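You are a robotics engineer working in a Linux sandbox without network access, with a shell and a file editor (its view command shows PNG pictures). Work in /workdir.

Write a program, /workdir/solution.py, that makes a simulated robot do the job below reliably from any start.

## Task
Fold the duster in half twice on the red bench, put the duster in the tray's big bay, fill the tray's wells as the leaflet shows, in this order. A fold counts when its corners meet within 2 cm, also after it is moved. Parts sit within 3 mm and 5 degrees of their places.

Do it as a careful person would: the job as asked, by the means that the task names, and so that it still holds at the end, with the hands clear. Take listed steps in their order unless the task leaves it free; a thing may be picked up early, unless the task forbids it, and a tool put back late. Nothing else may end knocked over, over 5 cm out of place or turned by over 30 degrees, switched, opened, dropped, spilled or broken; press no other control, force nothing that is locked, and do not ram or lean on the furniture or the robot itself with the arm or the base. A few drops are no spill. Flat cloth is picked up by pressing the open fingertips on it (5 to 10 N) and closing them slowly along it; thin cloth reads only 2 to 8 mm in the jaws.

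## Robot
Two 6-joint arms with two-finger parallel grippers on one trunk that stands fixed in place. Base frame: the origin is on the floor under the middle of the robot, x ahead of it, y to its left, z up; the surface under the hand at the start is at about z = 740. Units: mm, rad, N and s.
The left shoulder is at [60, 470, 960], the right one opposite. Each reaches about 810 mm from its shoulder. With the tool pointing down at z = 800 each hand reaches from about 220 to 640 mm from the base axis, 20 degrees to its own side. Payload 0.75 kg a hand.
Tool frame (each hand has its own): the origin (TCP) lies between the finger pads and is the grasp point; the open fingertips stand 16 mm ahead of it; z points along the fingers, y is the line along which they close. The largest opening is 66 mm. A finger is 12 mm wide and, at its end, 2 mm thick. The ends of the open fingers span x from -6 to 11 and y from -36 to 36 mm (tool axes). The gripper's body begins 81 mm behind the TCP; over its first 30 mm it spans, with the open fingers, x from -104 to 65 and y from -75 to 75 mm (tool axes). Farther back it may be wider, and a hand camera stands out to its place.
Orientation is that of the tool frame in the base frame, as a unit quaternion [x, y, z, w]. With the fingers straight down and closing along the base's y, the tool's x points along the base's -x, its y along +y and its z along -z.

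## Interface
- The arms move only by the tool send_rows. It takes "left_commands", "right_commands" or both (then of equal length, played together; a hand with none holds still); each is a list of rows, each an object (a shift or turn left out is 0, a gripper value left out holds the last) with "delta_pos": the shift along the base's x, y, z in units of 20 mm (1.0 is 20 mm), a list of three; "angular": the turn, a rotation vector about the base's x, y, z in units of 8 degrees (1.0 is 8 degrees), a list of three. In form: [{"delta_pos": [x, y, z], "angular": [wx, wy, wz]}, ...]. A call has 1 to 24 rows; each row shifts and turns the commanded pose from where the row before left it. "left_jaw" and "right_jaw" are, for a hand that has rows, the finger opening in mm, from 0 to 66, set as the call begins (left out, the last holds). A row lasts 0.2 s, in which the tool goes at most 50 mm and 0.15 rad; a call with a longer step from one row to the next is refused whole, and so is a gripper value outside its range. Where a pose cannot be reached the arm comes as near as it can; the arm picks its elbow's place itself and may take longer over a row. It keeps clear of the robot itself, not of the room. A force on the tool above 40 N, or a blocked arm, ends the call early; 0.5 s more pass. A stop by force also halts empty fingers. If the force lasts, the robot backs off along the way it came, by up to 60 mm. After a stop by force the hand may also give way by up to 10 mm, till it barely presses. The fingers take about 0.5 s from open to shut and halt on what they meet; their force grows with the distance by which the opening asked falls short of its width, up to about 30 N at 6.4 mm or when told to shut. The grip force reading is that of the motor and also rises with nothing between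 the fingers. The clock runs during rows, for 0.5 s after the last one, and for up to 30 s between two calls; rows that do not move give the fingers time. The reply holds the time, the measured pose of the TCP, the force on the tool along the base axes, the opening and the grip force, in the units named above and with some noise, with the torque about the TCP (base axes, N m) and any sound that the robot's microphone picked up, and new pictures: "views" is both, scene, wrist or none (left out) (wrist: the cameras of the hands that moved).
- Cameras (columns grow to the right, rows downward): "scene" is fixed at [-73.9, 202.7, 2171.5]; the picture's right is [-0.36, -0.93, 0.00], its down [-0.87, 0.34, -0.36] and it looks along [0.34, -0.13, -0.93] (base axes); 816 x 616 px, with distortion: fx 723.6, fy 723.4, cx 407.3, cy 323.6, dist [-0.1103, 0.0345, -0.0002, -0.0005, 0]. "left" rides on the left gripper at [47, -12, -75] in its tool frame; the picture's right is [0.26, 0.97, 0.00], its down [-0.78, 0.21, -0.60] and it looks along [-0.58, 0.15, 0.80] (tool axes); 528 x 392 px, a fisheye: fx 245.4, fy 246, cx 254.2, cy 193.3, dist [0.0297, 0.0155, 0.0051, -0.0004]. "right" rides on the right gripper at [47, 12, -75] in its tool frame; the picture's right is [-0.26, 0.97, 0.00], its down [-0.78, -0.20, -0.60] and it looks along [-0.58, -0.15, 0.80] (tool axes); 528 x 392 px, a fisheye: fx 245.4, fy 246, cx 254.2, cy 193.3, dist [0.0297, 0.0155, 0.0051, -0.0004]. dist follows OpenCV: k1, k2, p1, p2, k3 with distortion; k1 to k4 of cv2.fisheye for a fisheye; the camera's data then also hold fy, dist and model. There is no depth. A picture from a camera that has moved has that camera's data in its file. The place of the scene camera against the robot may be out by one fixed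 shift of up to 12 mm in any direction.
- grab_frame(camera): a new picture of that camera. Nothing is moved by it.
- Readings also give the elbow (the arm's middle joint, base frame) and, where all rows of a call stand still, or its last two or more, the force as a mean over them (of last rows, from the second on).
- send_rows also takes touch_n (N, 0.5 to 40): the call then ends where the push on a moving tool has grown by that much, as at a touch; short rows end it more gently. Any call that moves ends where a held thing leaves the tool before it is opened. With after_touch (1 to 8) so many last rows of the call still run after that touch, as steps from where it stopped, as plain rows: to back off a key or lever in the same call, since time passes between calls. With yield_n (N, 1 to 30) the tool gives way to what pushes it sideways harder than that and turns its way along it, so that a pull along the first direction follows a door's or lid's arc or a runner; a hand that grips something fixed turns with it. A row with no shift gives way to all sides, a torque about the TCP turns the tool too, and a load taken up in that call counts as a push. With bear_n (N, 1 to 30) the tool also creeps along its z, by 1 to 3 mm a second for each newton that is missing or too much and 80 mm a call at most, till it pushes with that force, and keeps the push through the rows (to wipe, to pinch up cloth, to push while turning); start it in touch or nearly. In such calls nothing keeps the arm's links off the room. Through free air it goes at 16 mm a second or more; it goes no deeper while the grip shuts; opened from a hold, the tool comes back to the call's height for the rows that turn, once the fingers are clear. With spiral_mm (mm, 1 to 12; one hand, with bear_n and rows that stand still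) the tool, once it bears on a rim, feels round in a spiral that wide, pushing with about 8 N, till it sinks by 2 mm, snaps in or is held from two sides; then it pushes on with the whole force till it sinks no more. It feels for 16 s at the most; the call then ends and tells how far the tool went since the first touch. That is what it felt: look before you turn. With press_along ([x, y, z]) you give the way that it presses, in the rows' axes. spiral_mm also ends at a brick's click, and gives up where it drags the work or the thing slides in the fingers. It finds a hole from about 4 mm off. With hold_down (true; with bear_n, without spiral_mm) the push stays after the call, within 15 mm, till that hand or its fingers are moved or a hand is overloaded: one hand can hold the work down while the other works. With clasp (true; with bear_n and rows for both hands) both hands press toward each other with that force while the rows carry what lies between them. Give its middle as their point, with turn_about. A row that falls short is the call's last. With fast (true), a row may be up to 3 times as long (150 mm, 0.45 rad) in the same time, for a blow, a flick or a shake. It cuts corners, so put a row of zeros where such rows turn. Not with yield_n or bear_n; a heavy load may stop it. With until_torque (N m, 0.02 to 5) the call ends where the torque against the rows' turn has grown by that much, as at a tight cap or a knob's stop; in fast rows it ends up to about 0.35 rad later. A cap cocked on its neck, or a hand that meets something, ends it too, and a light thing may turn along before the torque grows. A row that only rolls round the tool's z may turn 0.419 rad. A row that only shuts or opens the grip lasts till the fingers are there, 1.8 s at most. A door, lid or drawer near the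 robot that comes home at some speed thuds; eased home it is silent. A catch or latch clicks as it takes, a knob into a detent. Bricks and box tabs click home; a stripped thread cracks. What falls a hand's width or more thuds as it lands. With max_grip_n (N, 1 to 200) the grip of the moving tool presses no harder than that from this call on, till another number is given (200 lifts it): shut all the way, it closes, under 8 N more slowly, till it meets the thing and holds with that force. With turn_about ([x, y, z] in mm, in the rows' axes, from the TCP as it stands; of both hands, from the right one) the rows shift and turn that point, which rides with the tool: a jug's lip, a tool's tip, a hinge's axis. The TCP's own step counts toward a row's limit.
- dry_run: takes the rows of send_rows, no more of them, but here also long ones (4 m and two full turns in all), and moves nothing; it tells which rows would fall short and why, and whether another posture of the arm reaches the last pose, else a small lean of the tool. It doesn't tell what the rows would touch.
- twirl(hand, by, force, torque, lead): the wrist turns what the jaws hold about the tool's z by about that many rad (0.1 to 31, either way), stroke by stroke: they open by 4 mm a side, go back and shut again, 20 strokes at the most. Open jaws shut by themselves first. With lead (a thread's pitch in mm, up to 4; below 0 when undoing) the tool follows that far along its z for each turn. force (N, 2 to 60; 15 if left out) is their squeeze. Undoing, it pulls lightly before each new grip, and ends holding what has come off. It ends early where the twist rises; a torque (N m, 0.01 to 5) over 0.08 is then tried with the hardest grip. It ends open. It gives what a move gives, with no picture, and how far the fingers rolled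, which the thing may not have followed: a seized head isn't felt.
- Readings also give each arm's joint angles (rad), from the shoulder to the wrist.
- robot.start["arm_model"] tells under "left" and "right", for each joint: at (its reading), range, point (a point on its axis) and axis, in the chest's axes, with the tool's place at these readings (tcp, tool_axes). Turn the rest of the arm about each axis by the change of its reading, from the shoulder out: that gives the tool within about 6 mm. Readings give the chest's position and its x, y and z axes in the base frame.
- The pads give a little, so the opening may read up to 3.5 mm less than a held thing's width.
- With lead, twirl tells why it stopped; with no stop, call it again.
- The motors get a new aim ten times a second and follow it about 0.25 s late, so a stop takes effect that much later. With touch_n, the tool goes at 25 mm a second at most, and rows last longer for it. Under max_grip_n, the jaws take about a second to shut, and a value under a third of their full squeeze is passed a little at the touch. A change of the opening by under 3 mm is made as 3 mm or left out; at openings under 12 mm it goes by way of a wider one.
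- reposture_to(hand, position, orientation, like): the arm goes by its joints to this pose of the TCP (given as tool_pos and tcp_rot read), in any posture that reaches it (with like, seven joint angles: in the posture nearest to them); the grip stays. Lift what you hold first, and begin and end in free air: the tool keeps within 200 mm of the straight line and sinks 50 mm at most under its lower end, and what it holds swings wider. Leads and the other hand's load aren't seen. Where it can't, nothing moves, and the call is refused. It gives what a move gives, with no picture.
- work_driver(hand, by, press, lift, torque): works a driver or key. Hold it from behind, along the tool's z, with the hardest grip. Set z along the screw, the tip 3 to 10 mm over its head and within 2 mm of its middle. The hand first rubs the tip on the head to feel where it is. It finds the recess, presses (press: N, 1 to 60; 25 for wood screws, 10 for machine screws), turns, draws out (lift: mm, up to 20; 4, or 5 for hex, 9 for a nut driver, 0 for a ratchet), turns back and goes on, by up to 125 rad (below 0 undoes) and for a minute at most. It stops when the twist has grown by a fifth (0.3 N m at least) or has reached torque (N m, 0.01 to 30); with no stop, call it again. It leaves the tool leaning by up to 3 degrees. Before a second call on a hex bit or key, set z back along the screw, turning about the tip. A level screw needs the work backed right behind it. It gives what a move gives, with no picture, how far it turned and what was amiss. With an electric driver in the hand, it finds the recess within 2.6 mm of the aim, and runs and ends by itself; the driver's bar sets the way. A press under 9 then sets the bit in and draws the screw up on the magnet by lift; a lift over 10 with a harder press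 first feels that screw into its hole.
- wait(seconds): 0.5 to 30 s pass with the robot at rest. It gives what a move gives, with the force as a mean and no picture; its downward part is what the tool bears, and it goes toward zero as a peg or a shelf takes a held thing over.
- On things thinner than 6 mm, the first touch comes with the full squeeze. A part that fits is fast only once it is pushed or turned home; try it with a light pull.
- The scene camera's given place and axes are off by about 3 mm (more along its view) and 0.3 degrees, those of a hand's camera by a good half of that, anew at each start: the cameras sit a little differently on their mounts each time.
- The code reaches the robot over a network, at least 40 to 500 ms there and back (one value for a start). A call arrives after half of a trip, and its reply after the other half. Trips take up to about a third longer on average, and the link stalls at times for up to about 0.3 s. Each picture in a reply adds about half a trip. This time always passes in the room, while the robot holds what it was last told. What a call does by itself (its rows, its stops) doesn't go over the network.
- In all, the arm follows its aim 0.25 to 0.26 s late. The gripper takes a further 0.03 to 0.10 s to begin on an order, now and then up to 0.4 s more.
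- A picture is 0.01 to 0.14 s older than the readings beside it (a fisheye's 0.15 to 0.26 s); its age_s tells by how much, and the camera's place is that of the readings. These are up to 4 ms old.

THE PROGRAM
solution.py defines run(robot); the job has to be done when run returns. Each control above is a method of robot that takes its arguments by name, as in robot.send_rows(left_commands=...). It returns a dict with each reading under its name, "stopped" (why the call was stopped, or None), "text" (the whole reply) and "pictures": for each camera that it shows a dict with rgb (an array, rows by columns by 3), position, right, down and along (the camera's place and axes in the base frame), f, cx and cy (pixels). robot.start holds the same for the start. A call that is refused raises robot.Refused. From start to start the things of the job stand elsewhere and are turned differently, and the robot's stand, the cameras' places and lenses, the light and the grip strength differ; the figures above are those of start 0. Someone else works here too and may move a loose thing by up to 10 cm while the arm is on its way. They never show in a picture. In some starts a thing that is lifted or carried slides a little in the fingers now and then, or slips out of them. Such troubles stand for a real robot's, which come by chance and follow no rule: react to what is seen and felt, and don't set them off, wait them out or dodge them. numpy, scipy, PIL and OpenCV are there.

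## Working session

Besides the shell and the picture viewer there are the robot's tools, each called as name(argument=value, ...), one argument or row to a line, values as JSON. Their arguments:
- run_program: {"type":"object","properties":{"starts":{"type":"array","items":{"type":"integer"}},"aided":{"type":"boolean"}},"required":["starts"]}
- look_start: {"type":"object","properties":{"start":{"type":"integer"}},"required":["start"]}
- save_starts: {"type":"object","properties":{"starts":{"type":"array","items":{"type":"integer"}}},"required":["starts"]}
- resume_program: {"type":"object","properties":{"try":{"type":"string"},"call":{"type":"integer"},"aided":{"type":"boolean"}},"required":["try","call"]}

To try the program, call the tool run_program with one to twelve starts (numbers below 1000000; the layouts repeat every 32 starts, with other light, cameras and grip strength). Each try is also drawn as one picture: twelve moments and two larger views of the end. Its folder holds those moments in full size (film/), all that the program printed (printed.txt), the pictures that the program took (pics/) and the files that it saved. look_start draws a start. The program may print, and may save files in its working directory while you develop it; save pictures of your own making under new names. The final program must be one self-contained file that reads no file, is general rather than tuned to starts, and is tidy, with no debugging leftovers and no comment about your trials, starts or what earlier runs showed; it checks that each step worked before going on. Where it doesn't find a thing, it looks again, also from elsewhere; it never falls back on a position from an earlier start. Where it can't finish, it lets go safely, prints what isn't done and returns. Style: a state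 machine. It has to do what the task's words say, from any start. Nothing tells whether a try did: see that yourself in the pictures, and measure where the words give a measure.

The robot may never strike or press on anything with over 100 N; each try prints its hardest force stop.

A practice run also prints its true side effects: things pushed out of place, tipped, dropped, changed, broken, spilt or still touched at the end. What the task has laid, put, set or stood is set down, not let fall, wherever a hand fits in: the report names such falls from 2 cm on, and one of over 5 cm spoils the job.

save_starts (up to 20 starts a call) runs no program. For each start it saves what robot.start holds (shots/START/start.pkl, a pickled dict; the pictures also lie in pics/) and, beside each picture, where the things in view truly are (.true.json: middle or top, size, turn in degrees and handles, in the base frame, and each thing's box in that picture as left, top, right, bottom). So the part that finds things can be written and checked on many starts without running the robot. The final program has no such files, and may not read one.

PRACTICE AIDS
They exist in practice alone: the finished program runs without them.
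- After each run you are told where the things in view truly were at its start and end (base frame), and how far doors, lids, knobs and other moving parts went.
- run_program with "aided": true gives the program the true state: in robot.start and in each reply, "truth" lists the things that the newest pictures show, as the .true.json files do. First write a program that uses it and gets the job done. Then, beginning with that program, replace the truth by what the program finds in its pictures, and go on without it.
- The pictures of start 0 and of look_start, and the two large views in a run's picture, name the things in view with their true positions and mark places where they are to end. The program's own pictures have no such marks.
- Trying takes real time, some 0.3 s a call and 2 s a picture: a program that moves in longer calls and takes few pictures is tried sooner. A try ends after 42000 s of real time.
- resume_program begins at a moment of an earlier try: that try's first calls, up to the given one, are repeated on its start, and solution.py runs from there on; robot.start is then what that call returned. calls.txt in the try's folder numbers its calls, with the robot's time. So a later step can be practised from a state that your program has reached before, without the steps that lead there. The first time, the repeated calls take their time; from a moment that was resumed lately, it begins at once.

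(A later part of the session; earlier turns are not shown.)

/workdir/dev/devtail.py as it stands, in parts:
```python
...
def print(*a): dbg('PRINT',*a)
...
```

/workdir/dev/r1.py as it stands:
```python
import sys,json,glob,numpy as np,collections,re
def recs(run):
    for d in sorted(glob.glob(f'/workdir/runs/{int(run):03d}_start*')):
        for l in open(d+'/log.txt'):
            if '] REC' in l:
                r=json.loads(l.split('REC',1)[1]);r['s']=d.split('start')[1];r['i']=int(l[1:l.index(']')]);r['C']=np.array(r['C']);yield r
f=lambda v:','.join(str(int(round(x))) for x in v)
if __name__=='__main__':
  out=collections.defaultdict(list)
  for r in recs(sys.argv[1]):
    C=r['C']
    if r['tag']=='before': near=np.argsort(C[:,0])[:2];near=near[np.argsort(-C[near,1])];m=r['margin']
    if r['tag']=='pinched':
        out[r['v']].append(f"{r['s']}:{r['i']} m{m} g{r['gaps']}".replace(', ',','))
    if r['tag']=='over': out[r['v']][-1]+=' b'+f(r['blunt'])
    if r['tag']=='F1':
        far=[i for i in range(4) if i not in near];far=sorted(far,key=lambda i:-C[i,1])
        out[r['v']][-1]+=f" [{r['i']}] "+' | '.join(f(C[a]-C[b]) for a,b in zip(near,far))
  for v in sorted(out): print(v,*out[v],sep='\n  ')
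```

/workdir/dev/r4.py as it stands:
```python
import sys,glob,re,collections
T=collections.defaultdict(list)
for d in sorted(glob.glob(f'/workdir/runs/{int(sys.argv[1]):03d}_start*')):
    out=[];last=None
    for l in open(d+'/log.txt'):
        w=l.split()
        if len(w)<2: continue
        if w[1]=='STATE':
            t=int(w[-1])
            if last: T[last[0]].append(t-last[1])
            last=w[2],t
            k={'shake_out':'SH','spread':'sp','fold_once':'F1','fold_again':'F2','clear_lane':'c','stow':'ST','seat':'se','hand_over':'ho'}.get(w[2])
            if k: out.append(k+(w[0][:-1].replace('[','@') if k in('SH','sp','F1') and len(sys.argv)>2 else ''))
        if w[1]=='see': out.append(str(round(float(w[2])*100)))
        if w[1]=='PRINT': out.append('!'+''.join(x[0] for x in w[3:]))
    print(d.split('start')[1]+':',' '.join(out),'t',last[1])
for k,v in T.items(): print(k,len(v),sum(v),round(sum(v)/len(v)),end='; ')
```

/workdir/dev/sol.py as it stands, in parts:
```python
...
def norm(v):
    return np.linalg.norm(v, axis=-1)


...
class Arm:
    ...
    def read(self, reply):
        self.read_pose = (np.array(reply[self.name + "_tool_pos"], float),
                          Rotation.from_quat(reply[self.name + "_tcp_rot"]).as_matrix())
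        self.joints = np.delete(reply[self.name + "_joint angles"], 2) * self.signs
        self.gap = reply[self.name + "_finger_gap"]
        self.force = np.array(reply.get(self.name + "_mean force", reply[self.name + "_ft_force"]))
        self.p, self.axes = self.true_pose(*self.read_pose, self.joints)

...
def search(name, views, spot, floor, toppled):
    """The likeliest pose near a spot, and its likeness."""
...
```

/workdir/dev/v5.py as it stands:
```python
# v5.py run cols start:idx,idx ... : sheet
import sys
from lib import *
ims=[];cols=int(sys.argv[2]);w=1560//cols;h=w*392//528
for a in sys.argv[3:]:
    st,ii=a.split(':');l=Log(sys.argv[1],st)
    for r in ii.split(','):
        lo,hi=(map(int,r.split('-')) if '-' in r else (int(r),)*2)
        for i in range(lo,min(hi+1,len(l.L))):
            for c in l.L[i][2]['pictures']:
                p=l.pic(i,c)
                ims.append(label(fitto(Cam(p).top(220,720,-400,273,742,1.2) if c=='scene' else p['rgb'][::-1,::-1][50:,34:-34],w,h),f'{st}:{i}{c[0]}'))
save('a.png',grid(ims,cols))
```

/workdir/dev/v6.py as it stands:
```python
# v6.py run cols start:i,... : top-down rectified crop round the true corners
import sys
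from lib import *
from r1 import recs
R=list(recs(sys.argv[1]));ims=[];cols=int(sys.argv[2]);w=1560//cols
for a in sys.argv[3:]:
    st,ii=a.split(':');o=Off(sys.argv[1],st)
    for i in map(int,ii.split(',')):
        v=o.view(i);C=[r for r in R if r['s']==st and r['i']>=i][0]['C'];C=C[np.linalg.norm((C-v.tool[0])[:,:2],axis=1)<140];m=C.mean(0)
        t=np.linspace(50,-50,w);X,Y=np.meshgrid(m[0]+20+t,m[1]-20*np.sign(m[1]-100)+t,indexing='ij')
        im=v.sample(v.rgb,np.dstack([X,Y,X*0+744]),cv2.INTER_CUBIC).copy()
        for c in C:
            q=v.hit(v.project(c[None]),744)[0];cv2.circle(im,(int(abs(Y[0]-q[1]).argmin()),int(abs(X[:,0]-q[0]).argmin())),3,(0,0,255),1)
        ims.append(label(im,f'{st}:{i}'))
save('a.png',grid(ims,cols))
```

run_program(
  starts=[0,1,2,3,4,8,9,10,12,15,22,24],
  aided=true,
)

```text
start 0: the program ran to its end; ended at 528 s after 282 calls; force stops 0; side effects: none; picture: runs/053_start0/film.png
truly, at the start (base frame, mm): duster middle [460.0, 19.0, 753.0], its own corners [[466.0, 135.0, 741.0], [474.0, 25.0, 741.0], [545.0, -109.0, 741.0], [373.0, 38.0, 741.0]], 30% lying open; red bench top [590.0, 0.0, 740.0], turned -90.0 degrees; oil bottle middle [653.0, 193.0, 785.0], turned -113.0 degrees; beeswax tin middle [526.0, 196.0, 758.0], turned -110.0 degrees; soap bottle middle [447.0, 315.0, 785.0], turned -22.0 degrees; black filler stick middle [384.0, 401.0, 768.0], turned -100.0 degrees; red filler stick middle [318.0, 324.0, 768.0], turned 31.0 degrees; cream filler stick middle [546.0, 432.0, 768.0], turned 94.0 degrees; cork rubber middle [712.0, 349.0, 765.0], turned 48.0 degrees; wooden kit tray middle [468.0, -305.0, 756.0], turned -90.0 degrees
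truly, at the end (base frame, mm): duster middle [555.0, -307.0, 754.0], its own corners [[499.0, -218.0, 749.0], [498.0, -254.0, 763.0], [494.0, -217.0, 756.0], [506.0, -215.0, 749.0]], 25% lying open; red bench top [590.0, 0.0, 740.0], turned -90.0 degrees; tray's big bay top [531.0, -305.0, 748.0], turned -90.0 degrees; oil bottle middle [640.0, 393.0, 785.0], turned -102.0 degrees; beeswax tin middle [542.0, 333.0, 758.0], turned 164.0 degrees; soap bottle middle [447.0, 315.0, 785.0], turned -22.0 degrees; black filler stick middle [384.0, 401.0, 768.0], turned -100.0 degrees; red filler stick middle [318.0, 324.0, 768.0], turned 31.0 degrees; cream filler stick middle [546.0, 432.0, 768.0], turned 94.0 degrees; cork rubber middle [712.0, 349.0, 765.0], turned 48.0 degrees; wooden kit tray middle [468.0, -305.0, 756.0], turned -90.0 degrees

start 1: the program ran to its end; ended at 441 s after 248 calls; force stops 0; side effects: none; picture: runs/053_start1/film.png
truly, at the start (base frame, mm): duster middle [446.0, 19.0, 756.0], its own corners [[381.0, 109.0, 741.0], [427.0, 23.0, 740.0], [535.0, -111.0, 741.0], [404.0, 47.0, 755.0]], 25% lying open; red bench top [590.0, 0.0, 740.0], turned -90.0 degrees; tray's big bay top [531.0, -305.0, 748.0], turned -90.0 degrees; oil bottle middle [349.0, 535.0, 785.0], turned -66.0 degrees; beeswax tin middle [296.0, 302.0, 758.0], turned 84.0 degrees; soap bottle middle [503.0, 524.0, 785.0], turned -138.0 degrees; black filler stick middle [569.0, 447.0, 768.0], turned 129.0 degrees; red filler stick middle [766.0, 416.0, 768.0], turned 10.0 degrees; cream filler stick middle [461.0, 318.0, 768.0], turned -81.0 degrees; cork rubber middle [309.0, 435.0, 765.0], turned -19.0 degrees; wooden kit tray middle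 [468.0, -305.0, 756.0], turned -90.0 degrees
truly, at the end (base frame, mm): duster middle [539.0, -318.0, 754.0], its own corners [[450.0, -237.0, 751.0], [478.0, -272.0, 765.0], [472.0, -250.0, 758.0], [454.0, -237.0, 752.0]], 27% lying open; red bench top [590.0, 0.0, 740.0], turned -90.0 degrees; tray's big bay top [531.0, -305.0, 748.0], turned -90.0 degrees; oil bottle middle [349.0, 535.0, 785.0], turned -66.0 degrees; beeswax tin middle [301.0, 336.0, 758.0], turned 75.0 degrees; soap bottle middle [503.0, 524.0, 785.0], turned -138.0 degrees; black filler stick middle [569.0, 447.0, 768.0], turned 129.0 degrees; red filler stick middle [766.0, 416.0, 768.0], turned 10.0 degrees; cream filler stick middle [461.0, 318.0, 768.0], turned -81.0 degrees; cork rubber middle [309.0, 435.0, 765.0], turned -19.0 degrees; wooden kit tray middle [468.0, -305.0, 756.0], turned -90.0 degrees

start 2: the program ran to its end; ended at 683 s after 349 calls; force stops 0; side effects: none; picture: runs/053_start2/film.png
truly, at the start (base frame, mm): duster middle [424.0, 24.0, 756.0], its own corners [[374.0, 139.0, 741.0], [428.0, 52.0, 741.0], [540.0, -75.0, 741.0], [369.0, -31.0, 741.0]], 28% lying open; red bench top [590.0, 0.0, 740.0], turned -90.0 degrees; tray's big bay top [531.0, -305.0, 748.0], turned -90.0 degrees; oil bottle middle [562.0, 277.0, 785.0], turned 127.0 degrees; beeswax tin middle [434.0, 355.0, 758.0], turned -161.0 degrees; soap bottle middle [307.0, 137.0, 785.0], turned 36.0 degrees; black filler stick middle [438.0, 263.0, 768.0], turned -83.0 degrees; red filler stick middle [629.0, 354.0, 768.0], turned 22.0 degrees; cream filler stick middle [547.0, 397.0, 768.0], turned 122.0 degrees; cork rubber middle [761.0, 399.0, 765.0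], turned -66.0 degrees; wooden kit tray middle [468.0, -305.0, 756.0], turned -90.0 degrees
truly, at the end (base frame, mm): duster middle [544.0, -316.0, 754.0], its own corners [[472.0, -239.0, 753.0], [480.0, -245.0, 767.0], [490.0, -241.0, 758.0], [460.0, -253.0, 749.0]], 25% lying open; red bench top [590.0, 0.0, 740.0], turned -90.0 degrees; tray's big bay top [531.0, -305.0, 748.0], turned -90.0 degrees; oil bottle middle [559.0, 317.0, 785.0], turned 129.0 degrees; beeswax tin middle [434.0, 355.0, 758.0], turned -161.0 degrees; soap bottle middle [317.0, 339.0, 785.0], turned 59.0 degrees; black filler stick middle [437.0, 458.0, 768.0], turned -90.0 degrees; red filler stick middle [629.0, 354.0, 768.0], turned 22.0 degrees; cream filler stick middle [547.0, 397.0, 768.0], turned 122.0 degrees; cork rubber middle [761.0, 399.0, 765.0], turned -66.0 degrees; wooden kit tray middle [468.0, -305.0, 756.0], turned -90.0 degrees

start 3: the program ran to its end; ended at 695 s after 399 calls; force stops 1, the hardest at 46 N; side effects: none; picture: runs/053_start3/film.png
truly, at the start (base frame, mm): duster middle [518.0, -63.0, 756.0], its own corners [[445.0, 23.0, 741.0], [501.0, -57.0, 740.0], [627.0, -187.0, 741.0], [463.0, -45.0, 743.0]], 27% lying open; red bench top [590.0, -100.0, 740.0], turned -90.0 degrees; tray's big bay top [531.0, -405.0, 748.0], turned -90.0 degrees; oil bottle middle [700.0, 301.0, 785.0], turned 159.0 degrees; beeswax tin middle [442.0, 166.0, 758.0], turned -165.0 degrees; soap bottle middle [307.0, 291.0, 785.0], turned 91.0 degrees; black filler stick middle [586.0, 153.0, 768.0], turned -157.0 degrees; red filler stick middle [641.0, 239.0, 768.0], turned 174.0 degrees; cream filler stick middle [658.0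, 166.0, 768.0], turned -71.0 degrees; cork rubber middle [484.0, 240.0, 765.0], turned 102.0 degrees; wooden kit tray middle [468.0, -405.0, 756.0], turned -90.0 degrees
truly, at the end (base frame, mm): duster middle [535.0, -405.0, 754.0], its own corners [[469.0, -322.0, 754.0], [473.0, -327.0, 755.0], [460.0, -332.0, 749.0], [484.0, -317.0, 750.0]], 25% lying open; red bench top [590.0, -100.0, 740.0], turned -90.0 degrees; tray's big bay top [531.0, -405.0, 748.0], turned -90.0 degrees; oil bottle middle [700.0, 301.0, 785.0], turned 159.0 degrees; beeswax tin middle [439.0, 339.0, 758.0], turned -143.0 degrees; soap bottle middle [316.0, 340.0, 785.0], turned 104.0 degrees; black filler stick middle [562.0, 459.0, 768.0], turned -93.0 degrees; red filler stick middle [638.0, 458.0, 768.0], turned 177.0 degrees; cream filler stick middle [720.0, 458.0, 768.0], turned -70.0 degrees; cork rubber middle [476.0, 459.0, 765.0], turned 89.0 degrees; wooden kit tray middle [468.0, -405.0, 756.0], turned -90.0 degrees

start 4: the program ran to its end; ended at 660 s after 368 calls; force stops 0; side effects: none; picture: runs/053_start4/film.png
truly, at the start (base frame, mm): duster middle [565.0, -54.0, 757.0], its own corners [[480.0, 28.0, 741.0], [552.0, -52.0, 741.0], [697.0, -179.0, 741.0], [504.0, -21.0, 755.0]], 28% lying open; red bench top [640.0, -100.0, 740.0], turned -90.0 degrees; tray's big bay top [581.0, -405.0, 748.0], turned -90.0 degrees; oil bottle middle [621.0, 299.0, 785.0], turned -147.0 degrees; beeswax tin middle [512.0, 137.0, 758.0], turned -15.0 degrees; soap bottle middle [367.0, 132.0, 785.0], turned 89.0 degrees; black filler stick middle [439.0, 316.0, 768.0], turned 103.0 degrees; red filler stick middle [578.0, 360.0, 768.0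], turned 30.0 degrees; cream filler stick middle [612.0, 224.0, 768.0], turned 61.0 degrees; cork rubber middle [336.0, 281.0, 765.0], turned 176.0 degrees; wooden kit tray middle [518.0, -405.0, 756.0], turned -90.0 degrees
truly, at the end (base frame, mm): duster middle [598.0, -419.0, 754.0], its own corners [[555.0, -329.0, 752.0], [547.0, -316.0, 749.0], [547.0, -331.0, 755.0], [542.0, -336.0, 749.0]], 25% lying open; red bench top [640.0, -100.0, 740.0], turned -90.0 degrees; tray's big bay top [581.0, -405.0, 748.0], turned -90.0 degrees; oil bottle middle [664.0, 365.0, 785.0], turned -137.0 degrees; beeswax tin middle [505.0, 403.0, 758.0], turned 18.0 degrees; soap bottle middle [341.0, 343.0, 785.0], turned 115.0 degrees; black filler stick middle [439.0, 316.0, 768.0], turned 103.0 degrees; red filler stick middle [578.0, 360.0, 768.0], turned 30.0 degrees; cream filler stick middle [600.0, 464.0, 768.0], turned 136.0 degrees; cork rubber middle [341.0, 462.0, 765.0], turned 179.0 degrees; wooden kit tray middle [518.0, -405.0, 756.0], turned -90.0 degrees

start 8: the program ran to its end; ended at 733 s after 387 calls; force stops 0; side effects: none; picture: runs/053_start8/film.png
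truly, at the start (base frame, mm): duster middle [464.0, -52.0, 754.0], its own corners [[415.0, 53.0, 741.0], [449.0, -40.0, 741.0], [539.0, -192.0, 741.0], [389.0, -39.0, 741.0]], 30% lying open; red bench top [590.0, -50.0, 740.0], turned -90.0 degrees; tray's big bay top [531.0, -355.0, 748.0], turned -90.0 degrees; oil bottle middle [400.0, 338.0, 785.0], turned 55.0 degrees; beeswax tin middle [608.0, 210.0, 758.0], turned 46.0 degrees; soap bottle middle [370.0, 473.0, 785.0], turned 122.0 degrees; black filler stick middle [321.0, 300.0, 768.0], turned 111.0 degrees; red filler stick middle [473.0, 304.0, 768.0], turned 1.0 degrees; cream filler stick middle [670.0, 167.0, 768.0], turned 5.0 degrees; cork rubber middle [379.0, 192.0, 765.0], turned -99.0 degrees; wooden kit tray middle [468.0, -355.0, 756.0], turned -90.0 degrees
truly, at the end (base frame, mm): duster middle [536.0, -356.0, 754.0], its own corners [[470.0, -278.0, 749.0], [466.0, -289.0, 765.0], [462.0, -278.0, 750.0], [477.0, -271.0, 751.0]], 25% lying open; red bench top [590.0, -50.0, 740.0], turned -90.0 degrees; tray's big bay top [531.0, -355.0, 748.0], turned -90.0 degrees; oil bottle middle [400.0, 338.0, 785.0], turned 55.0 degrees; beeswax tin middle [619.0, 339.0, 758.0], turned 63.0 degrees; soap bottle middle [370.0, 473.0, 785.0], turned 122.0 degrees; black filler stick middle [310.0, 400.0, 768.0], turned 74.0 degrees; red filler stick middle [469.0, 461.0, 768.0], turned -2.0 degrees; cream filler stick middle [676.0, 461.0, 768.0], turned -18.0 degrees; cork rubber middle [431.0, 539.0, 765.0], turned -39.0 degrees; wooden kit tray middle [468.0, -355.0, 756.0], turned -90.0 degrees

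start 9: the program ran to its end; ended at 544 s after 318 calls; force stops 0; side effects: none; picture: runs/053_start9/film.png
truly, at the start (base frame, mm): duster middle [566.0, -36.0, 757.0], its own corners [[491.0, 70.0, 743.0], [550.0, 9.0, 741.0], [670.0, -139.0, 741.0], [524.0, -24.0, 776.0]], 21% lying open; red bench top [690.0, -50.0, 740.0], turned -90.0 degrees; tray's big bay top [631.0, -355.0, 748.0], turned -90.0 degrees; oil bottle middle [477.0, 84.0, 785.0], turned -81.0 degrees; beeswax tin middle [706.0, 173.0, 758.0], turned -22.0 degrees; soap bottle middle [541.0, 240.0, 785.0], turned 150.0 degrees; black filler stick middle [568.0, 92.0, 768.0], turned -81.0 degrees; red filler stick middle [491.0, 404.0, 768.0], turned -154.0 degrees; cream filler stick middle [694.0, 355.0, 768.0], turned 36.0 degrees; cork rubber middle [588.0, 355.0, 765.0], turned -76.0 degrees; wooden kit tray middle [568.0, -355.0, 756.0], turned -90.0 degrees
truly, at the end (base frame, mm): duster middle [651.0, -352.0, 752.0], its own corners [[587.0, -274.0, 749.0], [580.0, -270.0, 762.0], [583.0, -265.0, 762.0], [592.0, -274.0, 749.0]], 26% lying open; red bench top [690.0, -50.0, 740.0], turned -90.0 degrees; tray's big bay top [631.0, -355.0, 748.0], turned -90.0 degrees; oil bottle middle [433.0, 340.0, 785.0], turned -61.0 degrees; beeswax tin middle [760.0, 148.0, 758.0], turned -18.0 degrees; soap bottle middle [514.0, 320.0, 785.0], turned 162.0 degrees; black filler stick middle [575.0, 462.0, 768.0], turned -39.0 degrees; red filler stick middle [491.0, 404.0, 768.0], turned -154.0 degrees; cream filler stick middle [694.0, 355.0, 768.0], turned 36.0 degrees; cork rubber middle [588.0, 355.0, 765.0], turned -76.0 degrees; wooden kit tray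 middle [568.0, -355.0, 756.0], turned -90.0 degrees

start 10: the program ran to its end; ended at 622 s after 319 calls; force stops 0; side effects: none; picture: runs/053_start10/film.png
truly, at the start (base frame, mm): duster middle [499.0, 65.0, 754.0], its own corners [[416.0, 141.0, 741.0], [467.0, 45.0, 741.0], [614.0, -48.0, 741.0], [439.0, 87.0, 763.0]], 28% lying open; red bench top [590.0, 0.0, 740.0], turned -90.0 degrees; tray's big bay top [531.0, -305.0, 748.0], turned -90.0 degrees; oil bottle middle [689.0, 176.0, 785.0], turned 150.0 degrees; beeswax tin middle [459.0, 516.0, 758.0], turned 24.0 degrees; soap bottle middle [603.0, 443.0, 785.0], turned 72.0 degrees; black filler stick middle [543.0, 288.0, 768.0], turned -166.0 degrees; red filler stick middle [363.0, 277.0, 768.0], turned 127.0 degrees; cream filler stick middle [579.0, 365.0, 768.0], turned 99.0 degrees; cork rubber middle [664.0, 379.0, 765.0], turned -111.0 degrees; wooden kit tray middle [468.0, -305.0, 756.0], turned -90.0 degrees
truly, at the end (base frame, mm): duster middle [543.0, -323.0, 754.0], its own corners [[471.0, -241.0, 754.0], [465.0, -267.0, 764.0], [459.0, -285.0, 768.0], [467.0, -241.0, 749.0]], 26% lying open; red bench top [590.0, 0.0, 740.0], turned -90.0 degrees; tray's big bay top [531.0, -305.0, 748.0], turned -90.0 degrees; oil bottle middle [679.0, 277.0, 785.0], turned 153.0 degrees; beeswax tin middle [459.0, 516.0, 758.0], turned 24.0 degrees; soap bottle middle [603.0, 443.0, 785.0], turned 72.0 degrees; black filler stick middle [516.0, 438.0, 768.0], turned 175.0 degrees; red filler stick middle [354.0, 459.0, 768.0], turned 178.0 degrees; cream filler stick middle [579.0, 365.0, 768.0], turned 99.0 degrees; cork rubber middle [664.0, 379.0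, 765.0], turned -111.0 degrees; wooden kit tray middle [468.0, -305.0, 756.0], turned -90.0 degrees

start 12: the program ran to its end; ended at 690 s after 365 calls; force stops 0; side effects: none; picture: runs/053_start12/film.png
truly, at the start (base frame, mm): duster middle [470.0, -4.0, 755.0], its own corners [[437.0, 109.0, 741.0], [472.0, 14.0, 740.0], [531.0, -150.0, 741.0], [388.0, 0.0, 740.0]], 27% lying open; red bench top [590.0, 0.0, 740.0], turned -90.0 degrees; tray's big bay top [531.0, -305.0, 748.0], turned -90.0 degrees; oil bottle middle [346.0, 223.0, 785.0], turned 162.0 degrees; beeswax tin middle [572.0, 203.0, 758.0], turned 105.0 degrees; soap bottle middle [645.0, 260.0, 785.0], turned 106.0 degrees; black filler stick middle [409.0, 304.0, 768.0], turned 166.0 degrees; red filler stick middle [400.0, 239.0, 768.0], turned 155.0 degrees; cream filler stick middle [473.0, 355.0, 768.0], turned -91.0 degrees; cork rubber middle [543.0, 469.0, 765.0], turned 151.0 degrees; wooden kit tray middle [468.0, -305.0, 756.0], turned -90.0 degrees
truly, at the end (base frame, mm): duster middle [547.0, -311.0, 752.0], its own corners [[491.0, -216.0, 753.0], [483.0, -228.0, 758.0], [484.0, -239.0, 764.0], [486.0, -220.0, 749.0]], 26% lying open; red bench top [590.0, 0.0, 740.0], turned -90.0 degrees; tray's big bay top [531.0, -305.0, 748.0], turned -90.0 degrees; oil bottle middle [355.0, 339.0, 785.0], turned 178.0 degrees; beeswax tin middle [578.0, 340.0, 758.0], turned 120.0 degrees; soap bottle middle [657.0, 339.0, 785.0], turned 113.0 degrees; black filler stick middle [415.0, 457.0, 768.0], turned 176.0 degrees; red filler stick middle [333.0, 461.0, 768.0], turned -136.0 degrees; cream filler stick middle [473.0, 355.0, 768.0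], turned -91.0 degrees; cork rubber middle [543.0, 469.0, 765.0], turned 151.0 degrees; wooden kit tray middle [468.0, -305.0, 756.0], turned -90.0 degrees

start 15: the program ran to its end; ended at 717 s after 322 calls; force stops 0; side effects: none; picture: runs/053_start15/film.png
truly, at the start (base frame, mm): duster middle [456.0, 40.0, 757.0], its own corners [[419.0, 146.0, 741.0], [447.0, 49.0, 741.0], [510.0, -114.0, 741.0], [407.0, 86.0, 743.0]], 27% lying open; red bench top [590.0, 0.0, 740.0], turned -90.0 degrees; tray's big bay top [531.0, -305.0, 748.0], turned -90.0 degrees; oil bottle middle [726.0, 278.0, 785.0], turned 133.0 degrees; beeswax tin middle [312.0, 276.0, 758.0], turned 134.0 degrees; soap bottle middle [534.0, 452.0, 785.0], turned -15.0 degrees; black filler stick middle [645.0, 395.0, 768.0], turned -81.0 degrees; red filler stick middle [324.0, 357.0, 768.0], turned 19.0 degrees; cream filler stick middle [486.0, 330.0, 768.0], turned -73.0 degrees; cork rubber middle [452.0, 254.0, 765.0], turned -163.0 degrees; wooden kit tray middle [468.0, -305.0, 756.0], turned -90.0 degrees
truly, at the end (base frame, mm): duster middle [495.0, 72.0, 743.0], its own corners [[623.0, -58.0, 765.0], [355.0, -88.0, 745.0], [367.0, 147.0, 771.0], [565.0, 191.0, 751.0]], 77% lying open; red bench top [590.0, 0.0, 740.0], turned -90.0 degrees; tray's big bay top [531.0, -305.0, 748.0], turned -90.0 degrees; oil bottle middle [726.0, 278.0, 785.0], turned 133.0 degrees; beeswax tin middle [312.0, 441.0, 758.0], turned 135.0 degrees; soap bottle middle [534.0, 452.0, 785.0], turned -15.0 degrees; black filler stick middle [645.0, 395.0, 768.0], turned -81.0 degrees; red filler stick middle [324.0, 357.0, 768.0], turned 19.0 degrees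; cream filler stick middle [486.0, 330.0, 768.0], turned -73.0 degrees; cork rubber middle [452.0, 461.0, 765.0], turned 179.0 degrees; wooden kit tray middle [468.0, -305.0, 756.0], turned -90.0 degrees

start 22: the program ran to its end; ended at 410 s after 225 calls; force stops 0; side effects: none; picture: runs/053_start22/film.png
truly, at the start (base frame, mm): duster middle [506.0, 67.0, 755.0], its own corners [[482.0, 208.0, 742.0], [515.0, 98.0, 741.0], [614.0, -60.0, 741.0], [429.0, 93.0, 741.0]], 28% lying open; red bench top [590.0, 50.0, 740.0], turned -90.0 degrees; tray's big bay top [531.0, -255.0, 748.0], turned -90.0 degrees; oil bottle middle [442.0, 487.0, 785.0], turned 83.0 degrees; beeswax tin middle [616.0, 336.0, 758.0], turned 38.0 degrees; soap bottle middle [311.0, 432.0, 785.0], turned 178.0 degrees; black filler stick middle [522.0, 355.0, 768.0], turned 7.0 degrees; red filler stick middle [478.0, 411.0, 768.0], turned -10.0 degrees; cream filler stick middle [396.0, 343.0, 768.0], turned 170.0 degrees; cork rubber middle [633.0, 427.0, 765.0], turned 68.0 degrees; wooden kit tray middle [468.0, -255.0, 756.0], turned -90.0 degrees
truly, at the end (base frame, mm): duster middle [535.0, -264.0, 752.0], its own corners [[479.0, -196.0, 768.0], [457.0, -191.0, 749.0], [459.0, -188.0, 750.0], [483.0, -188.0, 756.0]], 26% lying open; red bench top [590.0, 50.0, 740.0], turned -90.0 degrees; tray's big bay top [531.0, -255.0, 748.0], turned -90.0 degrees; oil bottle middle [442.0, 487.0, 785.0], turned 83.0 degrees; beeswax tin middle [616.0, 336.0, 758.0], turned 38.0 degrees; soap bottle middle [311.0, 432.0, 785.0], turned 178.0 degrees; black filler stick middle [522.0, 355.0, 768.0], turned 7.0 degrees; red filler stick middle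 [478.0, 411.0, 768.0], turned -10.0 degrees; cream filler stick middle [396.0, 343.0, 768.0], turned 170.0 degrees; cork rubber middle [633.0, 427.0, 765.0], turned 68.0 degrees; wooden kit tray middle [468.0, -255.0, 756.0], turned -90.0 degrees

start 24: the program ran to its end; ended at 669 s after 341 calls; force stops 0; side effects: none; picture: runs/053_start24/film.png
truly, at the start (base frame, mm): duster middle [451.0, 9.0, 758.0], its own corners [[377.0, 108.0, 741.0], [442.0, 40.0, 741.0], [514.0, -133.0, 741.0], [383.0, 34.0, 747.0]], 27% lying open; red bench top [590.0, 0.0, 740.0], turned -90.0 degrees; tray's big bay top [531.0, -305.0, 748.0], turned -90.0 degrees; oil bottle middle [587.0, 505.0, 785.0], turned 15.0 degrees; beeswax tin middle [322.0, 267.0, 758.0], turned 168.0 degrees; soap bottle middle [384.0, 448.0, 785.0], turned -89.0 degrees; black filler stick middle [712.0, 379.0, 768.0], turned 149.0 degrees; red filler stick middle [492.0, 252.0, 768.0], turned 163.0 degrees; cream filler stick middle [612.0, 178.0, 768.0], turned 69.0 degrees; cork rubber middle [630.0, 272.0, 765.0], turned 65.0 degrees; wooden kit tray middle [468.0, -305.0, 756.0], turned -90.0 degrees
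truly, at the end (base frame, mm): duster middle [540.0, -322.0, 754.0], its own corners [[470.0, -241.0, 755.0], [489.0, -240.0, 749.0], [455.0, -280.0, 769.0], [463.0, -247.0, 761.0]], 24% lying open; red bench top [590.0, 0.0, 740.0], turned -90.0 degrees; tray's big bay top [531.0, -305.0, 748.0], turned -90.0 degrees; oil bottle middle [587.0, 505.0, 785.0], turned 15.0 degrees; beeswax tin middle [321.0, 333.0, 758.0], turned -179.0 degrees; soap bottle middle [384.0, 448.0, 785.0], turned -89.0 degrees; black filler stick middle [712.0, 379.0, 768.0], turned 149.0 degrees; red filler stick middle [498.0, 452.0, 768.0], turned 177.0 degrees; cream filler stick middle [582.0, 411.0, 768.0], turned 85.0 degrees; cork rubber middle [658.0, 453.0, 765.0], turned 9.0 degrees; wooden kit tray middle [468.0, -305.0, 756.0], turned -90.0 degrees
```

```bash
cd /workdir/dev; python r4.py 053 | sed 's/!dtdinf[a-z]*//'; cat > r2.py <<'E'
from r1 import *
line='';stage=0
for r in recs(sys.argv[1]):
    C=r['C'];t=r['tag']
    if t=='before':
        print(line);near=np.argsort(C[:,0])[:2];near=near[np.argsort(-C[near,1])];stage=1;line=f"{r['s']}:{r['i']}"
        far=sorted([i for i in range(4) if i not in near],key=lambda i:-C[i,1]);o=[far[0],near[0],near[1],far[1]]
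    if t=='over': line+=' b'+f(r['blunt'])+(' ('+f(C[o[1]]-C[o[0]])+') g'+f(np.array(r['gaps'])*10) if stage==2 else '')
    if t=='laid': line+=(' '+f(C[o[1]]-C[o[0]])+'|'+f(C[o[2]]-C[o[3]]) if stage==1 else f" h{r['h']}")
    if t=='strip': stage=2;line+=f"  >>{r['i']}"
    if t in('down2','F2','near','W0','W1','N0','N1','N2') or t[0]=='X':
        D=np.linalg.norm(C[:,None]-C,axis=-1);line+=f"\n   {t} {r['i']} "+'|'.join(f(C[k]-C[o[0]]) for k in o[1:])+f' ={round(D.max())}'
print(line)
E
python r2.py 053
```

```text
0: 29 c c 29 sp SH 87 F1 50 F2 26 !hhnrtstd !hhnrtstd 27 ST 25 !dtbtiniiwtsbiniiwtobiniiwtcriniiwtcfsiniiwtrfsiniiwtbfsiniiw t 519
1: 24 c 24 sp SH 84 F1 51 F2 26 !hhnrtstd 26 ST 27 !dtbtiniiwtsbiniiwtobiniiwtcriniiwtcfsiniiwtrfsiniiwtbfsiniiw t 432
10: 27 c c 27 sp SH 77 c 77 sp 79 F1 51 F2 27 !hhnrtstd 27 ST 27 !dtbtiniiwtsbiniiwtobiniiwtcriniiwtcfsiniiwtrfsiniiwtbfsiniiw t 608
12: 26 c c c c c 26 sp SH 95 F1 !tlhdnhtd 98 sp 87 F1 51 F2 27 27 ST 27 !dtbtiniiwtsbiniiwtobiniiwtcriniiwtcfsiniiwtrfsiniiwtbfsiniiw t 677
15: 27 c c 27 sp SH 62 sp 60 sp 81 F1 sp 84 F1 51 F2 !tdeinwisb 51 sp 57 sp 70 sp  t 701
2: 27 c c c 27 sp SH 63 sp SH 70 sp 83 F1 52 F2 26 !hhnrtstd !hhnrtstd 25 ST 26 !dtbtiniiwtsbiniiwtobiniiwtcriniiwtcfsiniiwtrfsiniiwtbfsiniiw t 670
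22: 27 sp SH 94 F1 51 F2 26 !hhnrtstd !hhnrtstd 26 ST 29  t 401
24: 28 c c c c 28 sp SH !trhdnhtd 61 sp 84 F1 51 F2 26 27 ST 25 !dtbtiniiwtsbiniiwtobiniiwtcriniiwtcfsiniiwtrfsiniiwtbfsiniiw t 659
3: 26 c c c !tlhhnwtgtbfs 26 c c c 26 sp SH 67 c 66 sp 82 F1 51 F2 26 !hhnrtstd !hhnrtstd 27 ST 25 !dtbtiniiwtsbiniiwtobiniiwtcriniiwtcfsiniiwtrfsiniiwtbfsiniiw t 685
4: 28 c c c c c 28 sp SH 93 F1 !tlhdnhtd 95 sp 84 F1 51 F2 27 28 ST 28 !dtbtiniiwtsbiniiwtobiniiwtcriniiwtcfsiniiwtrfsiniiwtbfsiniiw t 647
8: 29 c c c c 29 sp SH 40 c 40 sp SH 87 F1 50 F2 26 26 ST 26 !dtbtiniiwtsbiniiwtobiniiwtcriniiwtcfsiniiwtrfsiniiwtbfsiniiw t 724
9: 20 c c c !tlhhnwtgtbt 20 c 20 sp SH 87 F1 51 F2 25 26 ST 25 !dtbtiniiwtsbiniiwtobiniiwtcriniiwtcfsiniiwtrfsiniiwtbfsiniiw t 533
survey 12 667 56; find_parts 14 65 5; read_duster 56 602 11; clear_lane 41 1029 25; spread 26 521 20; shake_out 14 1578 113; fold_once 15 605 40; check_strip 12 96 8; fold_again 12 513 43; smooth 11 1226 111; stow 11 354 32; 
0:155 b1,2 13,7,2|15,13,4  >>185 b6 (12,5,2) g25,17
   down2 208 13,7,3|33,-40,25|16,-42,18 =58 h15
   F2 219 15,4,0|11,-11,18|9,-34,33 =51
   W0 222 15,4,0|11,-11,18|9,-34,33 =51
   N1 240 4,8,-3|-4,7,11|-1,-20,28 =42
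   W1 243 4,8,-3|-4,7,11|-1,-20,28 =42
   N0 260 3,7,0|-15,6,5|-5,-24,13 =35
   near 282 7,3,0|-5,1,7|-1,-36,14 =42
1:116 b0,0 7,-2,3|-5,7,0  >>146 b8 (7,0,4) g101,19
   down2 168 7,1,3|4,-34,29|137,-127,11 =187 h15
   F2 179 6,2,-1|1,-5,8|134,-112,3 =175
   W0 182 6,2,-1|1,-5,8|134,-112,3 =175
   N1 199 3,4,4|2,-10,19|130,-110,6 =171
   W1 206 3,5,1|-2,-2,7|135,-109,3 =174
   N0 226 2,5,0|-2,-4,5|134,-106,0 =172
   near 248 4,0,1|22,-13,7|28,-35,14 =47
10:186 b3,0 3,1,10|8,5,1  >>217 b9 (4,1,10) g94,85
   down2 238 4,2,10|7,-35,22|131,-144,14 =195 h9
   F2 249 2,5,4|-1,-15,14|107,-154,16 =191
   W0 252 2,5,4|-1,-15,14|107,-154,16 =191
   N0 270 6,4,0|-9,-12,5|96,-152,15 =181
   W1 277 3,5,0|-7,-14,8|110,-151,14 =190
   N1 295 3,5,13|-8,-13,14|108,-143,12 =181
   near 319 4,0,5|-2,-26,15|-8,-44,19 =49
12:196
12:238 b3,1 3,1,11|-4,11,2  >>268 b5 (3,1,11) g23,34
   down2 289 4,3,14|1,-27,33|4,-36,8 =43 h9
   F2 300 5,6,7|-2,-5,13|-2,-27,22 =37
   W0 307 4,7,4|-2,-2,12|2,-15,13 =24
   N2 317 1,11,9|-10,5,20|-10,-7,20 =24
   W1 324 -5,19,1|-15,12,10|-12,2,13 =22
   N0 341 -9,20,1|-22,12,5|-20,6,13 =26
   near 365 5,4,4|-3,-8,9|-2,-19,15 =26
15:212 b1,3 3,13,12|-9,19,7  >>242
2:226 b2,2 9,13,16|-9,14,-9  >>257 b11 (8,13,14) g19,70
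   down2 280 9,12,14|26,-17,14|45,-16,30 =56 h9
   F2 291 10,15,8|24,4,20|31,17,14 =38
   W0 294 10,15,8|24,4,20|31,17,14 =38
   N2 304 8,16,6|14,13,21|23,21,10 =33
   W1 307 8,16,6|14,13,21|23,21,10 =33
   N1 325 6,13,1|6,12,16|18,18,8 =27
   near 349 12,14,4|20,8,18|30,12,9 =34
22:100 b2,1 2,5,3|1,8,-3  >>130 b0 (1,5,3) g27,23
   down2 153 0,5,0|22,-19,22|25,-27,10 =42 h9
   F2 164 0,6,0|17,10,6|19,5,18 =27
   W0 167 0,6,0|17,10,6|19,5,18 =27
   N2 176 0,4,0|11,12,7|12,7,20 =24
   W1 179 0,4,0|11,12,7|12,7,20 =24
   N0 198 -2,4,1|14,10,8|13,5,25 =29
   near 225 2,3,1|26,3,7|22,-5,19 =29
24:202 b1,0 -8,-5,9|0,3,1  >>232 b2 (-11,-7,5) g24,64
   down2 252 -13,-4,9|15,-42,30|3,-46,12 =54 h9
   F2 263 -14,-2,8|16,-8,2|-7,-63,4 =64
   W0 271 -15,1,2|-23,-8,6|-13,-91,1 =92
   N0 289 -15,-3,5|-21,-13,10|-16,-93,1 =94
   W1 297 -16,1,2|-26,-8,8|-16,-93,1 =94
   N1 314 -12,-6,9|-20,-14,18|-12,-94,1 =95
   near 341 -19,-1,6|-26,-7,12|-34,-40,20 =56
3:280 b2,-2 18,6,7|-10,10,-5  >>310 b12 (17,9,8) g19,19
   down2 331 19,10,7|11,-35,43|24,-37,28 =58 h15
   F2 342 16,13,0|-7,6,2|10,7,8 =24
   W0 345 16,13,0|-7,6,2|10,7,8 =24
   N0 363 13,16,0|-9,6,5|-4,5,9 =25
   W1 366 13,16,0|-9,6,5|-4,5,9 =25
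   N2 376 10,17,0|-7,6,3|-7,5,7 =22
   near 399 24,15,1|9,10,5|13,5,6 =28
4:191
4:234 b3,4 2,9,8|-13,13,-10  >>264 b1 (1,11,9) g18,75
   down2 288 2,13,10|-1,-15,40|16,-17,23 =43 h15
   F2 299 1,14,4|-13,26,16|0,13,9 =33
   W0 307 0,15,1|-26,23,2|-20,17,3 =35
   N2 317 1,14,1|-15,16,-1|-16,14,12 =24
   W1 324 1,15,0|-17,18,-6|-19,12,4 =25
   N0 343 1,14,2|-17,20,-12|-20,14,-4 =29
   near 368 13,7,3|5,20,0|5,5,6 =21
8:243 b0,1 6,2,-1|-8,10,0  >>273 b1 (6,3,-2) g24,17
   down2 296 7,2,-2|1,-30,34|11,-33,11 =49 h15
   F2 307 8,4,0|-10,-3,9|7,-4,25 =26
   W0 316 5,8,0|-12,-4,7|-4,3,14 =22
   N0 335 2,7,0|-10,-5,13|-8,2,16 =21
   W1 342 2,8,0|-13,-5,9|-10,-7,12 =23
   N1 361 -2,12,4|-16,-3,0|-14,-10,15 =27
   near 387 7,7,2|-8,0,1|-4,-11,16 =25
9:189 b1,-1 9,0,5|-4,6,0  >>219 b3 (9,1,5) g29,23
   down2 240 9,4,2|4,-25,15|14,-26,11 =32 h9
   F2 251 9,2,0|2,7,13|8,1,16 =18
   W0 259 6,3,0|-3,15,7|-3,0,12 =17
   N2 269 5,5,0|-2,10,11|-10,6,15 =21
   W1 277 5,5,0|-3,17,8|-7,2,13 =19
   N0 294 4,3,0|-3,14,11|-8,5,13 =18
   near 318 5,0,0|-4,9,13|-7,4,13 =18
```

```bash
cd /workdir/dev; python v5.py 053 5 0:207,208,211,219 12:288,292,300,307 22:152,156,164 24:251,255,263 3:330,342 4:287,299,307 8:295,307,316 9:239,251,259
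```

```text
(no output)
```

View /workdir/tmp/a.png

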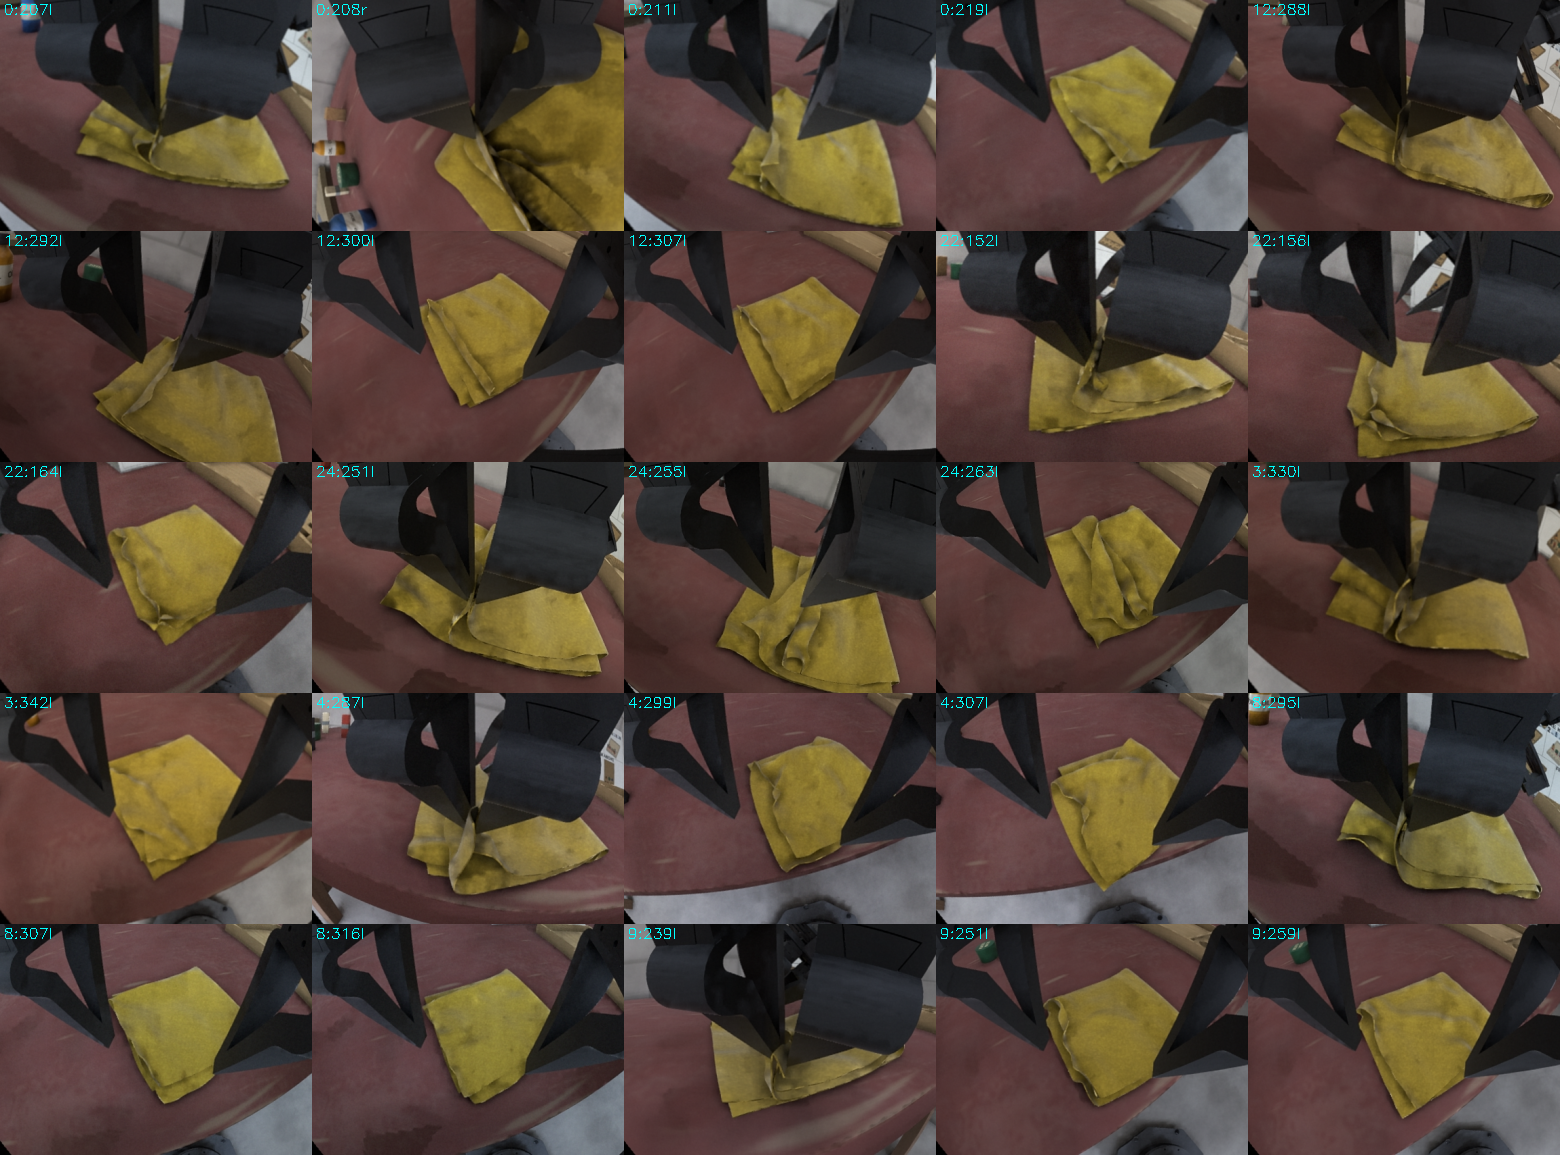

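```bash
cd /workdir/dev; python - <<'E'
import glob,re,ast,numpy as np,collections
out=collections.defaultdict(list)
for d in sorted(glob.glob('/workdir/runs/0*_start*')):
    run=d.split('/')[-1][:3]
    if int(run)>50: continue
    try: L=open(d+'/log.txt').read().split('\n')
    except: continue
    for a,b,c in zip(L,L[1:],L[2:]):
        if '] see ' in a:
            l=b if 'TRUTH' in b else c
            m=re.search(r'TRUTH\s+(\[\[.*?\]\])',l)
            if not m: continue
            C=np.array(ast.literal_eval(m[1]));D=np.sort(np.linalg.norm(C[:,None]-C,axis=-1)[np.triu_indices(4,1)])
            if D[5]<90: out[run].append('P%d'%D[5])
            elif D[1]<50 and D[2]>250: out[run].append('%d/%d'%(D[0],D[1]))
for k,v in out.items(): print(k,*v)
E
sed -n '/^def fold_once/,/^def stow/p' src_v3/45_fold.py; sed -n '/^def lay_double/,/^def fold_once/p;/^def hang/,/^def fold_once/p' src_v3/45_fold.py; sed -n '/^def fold_once/,/^def scoop/p' src_v4/45_fold.py
```

```text
014 5/13 11/12
015 5/13 P49
016 5/13
017 5/13
018 20/27 5/31 12/15 5/7
019 5/7
020 5/7 P53
021 5/7
022 5/7
023 5/7
024 5/7 4/7
025 4/7
026 4/7
027 4/7
028 4/7
029 4/7 P62 P82
030 4/7
031 4/7
034 4/7 P84 P80
036 25/34 P53 P28
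038 3/12
039 3/12 P38 P21
040 14/34 11/12 10/28 15/21 P81 16/18 P47 P66 P69 P42 P42 P42 P42 2/15 P80 1/31 P73 P78 32/42 P74 8/8 P55 P42 P25 P25 P25 P25 P25 P25 P25 3/22 P62
041 3/12
042 3/12
043 4/12
044 2/12
045 2/12
046 3/12 9/28 25/29
047 2/12 P18 P18
048 3/15 P25 26/41 P37 P42 P42 6/11 10/11 P18 P22 P46 P58 P58 2/3 2/3 P15 P16 P12 7/8 P15 4/20 P84 P84 P84 9/13 P65 12/12 P34 2/28 P31 P28 P30 17/24 18/25 18/20 20/21 22/28 P50 P54 P73 10/13 10/13 10/13 10/13 10/13 10/13 10/13 10/13 10/13 10/13 10/13 10/13 10/13 5/10 4/12 P20 P22 P20 P20 P20 P20 P20 20/28
050 19/25 P79 P80 P76 16/27 P87 16/24 17/17 P41 P43 P45 11/24 P33 P35 17/17 P31 P40 P30 6/12 P21 P23 P19 5/25 P84 P88 P89 P25 14/23 P35 P34 P23
def fold_once(rig, site, corners):
    """Fold the spread duster, taking it by the middles of two edges."""
    inward = unit(corners[rig.right].point - corners[rig.left].point)
    edges = {arm: Edge(corner.point + corner.ways[0] * DUSTER / 2, inward * arm.side)
             for arm, corner in corners.items()}
    pinch(rig, find_edges(rig, site, edges, plan_edges(site, edges, 16, 10)[1]), EDGE_GAP)
    check_holding(rig.arms)
    lay_double(Hold(rig, site))


def scoop(rig, poses, edges):
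    """Take all plies at the edges: one finger pins them while the other pushes them up against it."""
    poses = {arm: (p + UP, turn(leaning(heading(edges[arm].inward), 2 * DEG)) @ axes)
             for arm, (p, axes) in poses.items()}
    rig.move({arm: [shifted(pose, UP * 18)] for arm, pose in poses.items()}, jaws=dict.fromkeys(poses, SCOOP_GAP))
    press(rig, poses)
    dbg("   scoop", [(arm.p - pose[0], arm.force, rig.look(arm) and "") for arm, pose in poses.items()])
    for gap in np.linspace(SCOOP_GAP, 0, 4)[1:]:
        rig.move({arm: [shifted(arm.aim, edge.inward * SCOOP_GAP / 6)] for arm, edge in edges.items()},
                 jaws=dict.fromkeys(poses, gap), free=False, max_grip_n=40)
    rig.grip(dict.fromkeys(poses, 0))
    rig.move({arm: [shifted(pose, edges[arm].inward * (SCOOP_GAP / 2 - 4) + UP * 20)]
              for arm, pose in poses.items()}, speed=60)
    dbg("   scooped", [(arm.gap, tip_of(arm), rig.look(arm) and "") for arm in poses])
    keep("truth", "scooped")


def fold_again(rig, site, outline, corners):
    """Fold the once folded duster, taking it by the middles of its open edge and its crease."""
    near = np.array([corners[arm].point for arm in rig.arms])
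    way = unit(near[0] - near[1])
    inward = np.cross(way, UP)
    crease = outline.crossing(near.mean(0) + inward * DUSTER / 2, -inward, 30)
    edges = {rig.left: Edge(near.mean(0), inward), rig.right: Edge(crease, -inward)}
    choices = {arm: pinch_poses(arm, site, edge.point + edge.inward * (SCOOP_BITE - SCOOP_GAP / 2), heading(way),
                                SCOOP_GAP, facing(-way * arm.side, 1.5, 25 * DEG)) for arm, edge in edges.items()}
    scoop(rig, find_edges(rig, site, edges, best_pair(choices)[1]), edges)
    check_holding(rig.arms)
    lay_double(Hold(rig, site))


def stow(rig, site, corner):
def lay_double(hold):
    """Lift the duster by its new crease, so that it hangs double, and lay it down. Each half is
    trailed over the bench in turn, which takes the curl out of its corners."""
    front, y, length = hold.site.front, hold.site.lane, DUSTER / 2 - 8
    hold.lift(length, front + 190, y)
    dbg("   hangs", hold.rig.look(hold.rig.right) and "")
    keep("truth", "hangs")
    hold.go(*(hold.at(front + ahead, y, height) for ahead, height in ((160, 130), (90, 85), (-5, 55))), speed=80)
    dbg("   trailed", hold.rig.look(hold.rig.right) and "")
    keep("truth", "trailed")
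    end = max(305, front + 16) + length
    hold.draw_on(length, y, (front + 5, 110), (front + 70, 60), (end - 20, 30), (end, 7))
    dbg("   laid", hold.rig.look(hold.rig.right) and "")
    keep("truth", "laid")
    release(hold.rig, hold.rig.arms)


def fold_once(rig, site, corners):
def fold_once(rig, site, corners):
    """Lift the spread duster by the middles of two edges, so that it hangs double, and lay it down.

    Each half is trailed over the bench in turn, which takes the curl out of its corners.
    """
    inward = unit(corners[rig.right].point - corners[rig.left].point)
    edges = {arm: Edge(corner.point + corner.ways[0] * DUSTER / 2, inward * arm.side)
             for arm, corner in corners.items()}
    pinch(rig, find_edges(rig, site, edges, plan_edges(site, edges, 16, 10)[1]), EDGE_GAP)
    check_holding(rig.arms)
    hold, front, length = Hold(rig, site), site.front, DUSTER / 2 - 8
    hold.lift(length, front + 190, site.lane)
    keep("truth", "hangs")
    hold.go(*(hold.at(front + ahead, site.lane, height) for ahead, height in ((160, 130), (90, 85), (-5, 55))),
            speed=80)
    keep("truth", "trailed")
    x, y = site.strip
    hold.go(hold.at(front - 24, site.lane, length + 30))
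    hold.draw_on(length, y, (front + 5, 110), (front + 70, 60), (x + length - 25, 30), (x + length - 4, 7))
    keep("truth", "laid")
    release(rig, rig.arms)


def scoop(rig, site, arm, edge):
```

```bash
cd /workdir/dev; sed -i 's/np.sign(m\[1\]-100)/np.sign(m[1]-10)/' v6.py; python v6.py 053 8 0:184,185 1:145,146 10:216,217 12:267,268 15:241,242 2:256,257 22:129,130 24:231,232 3:309,310 4:263,264 8:272,273 9:218,219 12:307 2:291 22:164 3:342 4:307 8:316 9:259 0:219
```

```text
(no output)
```

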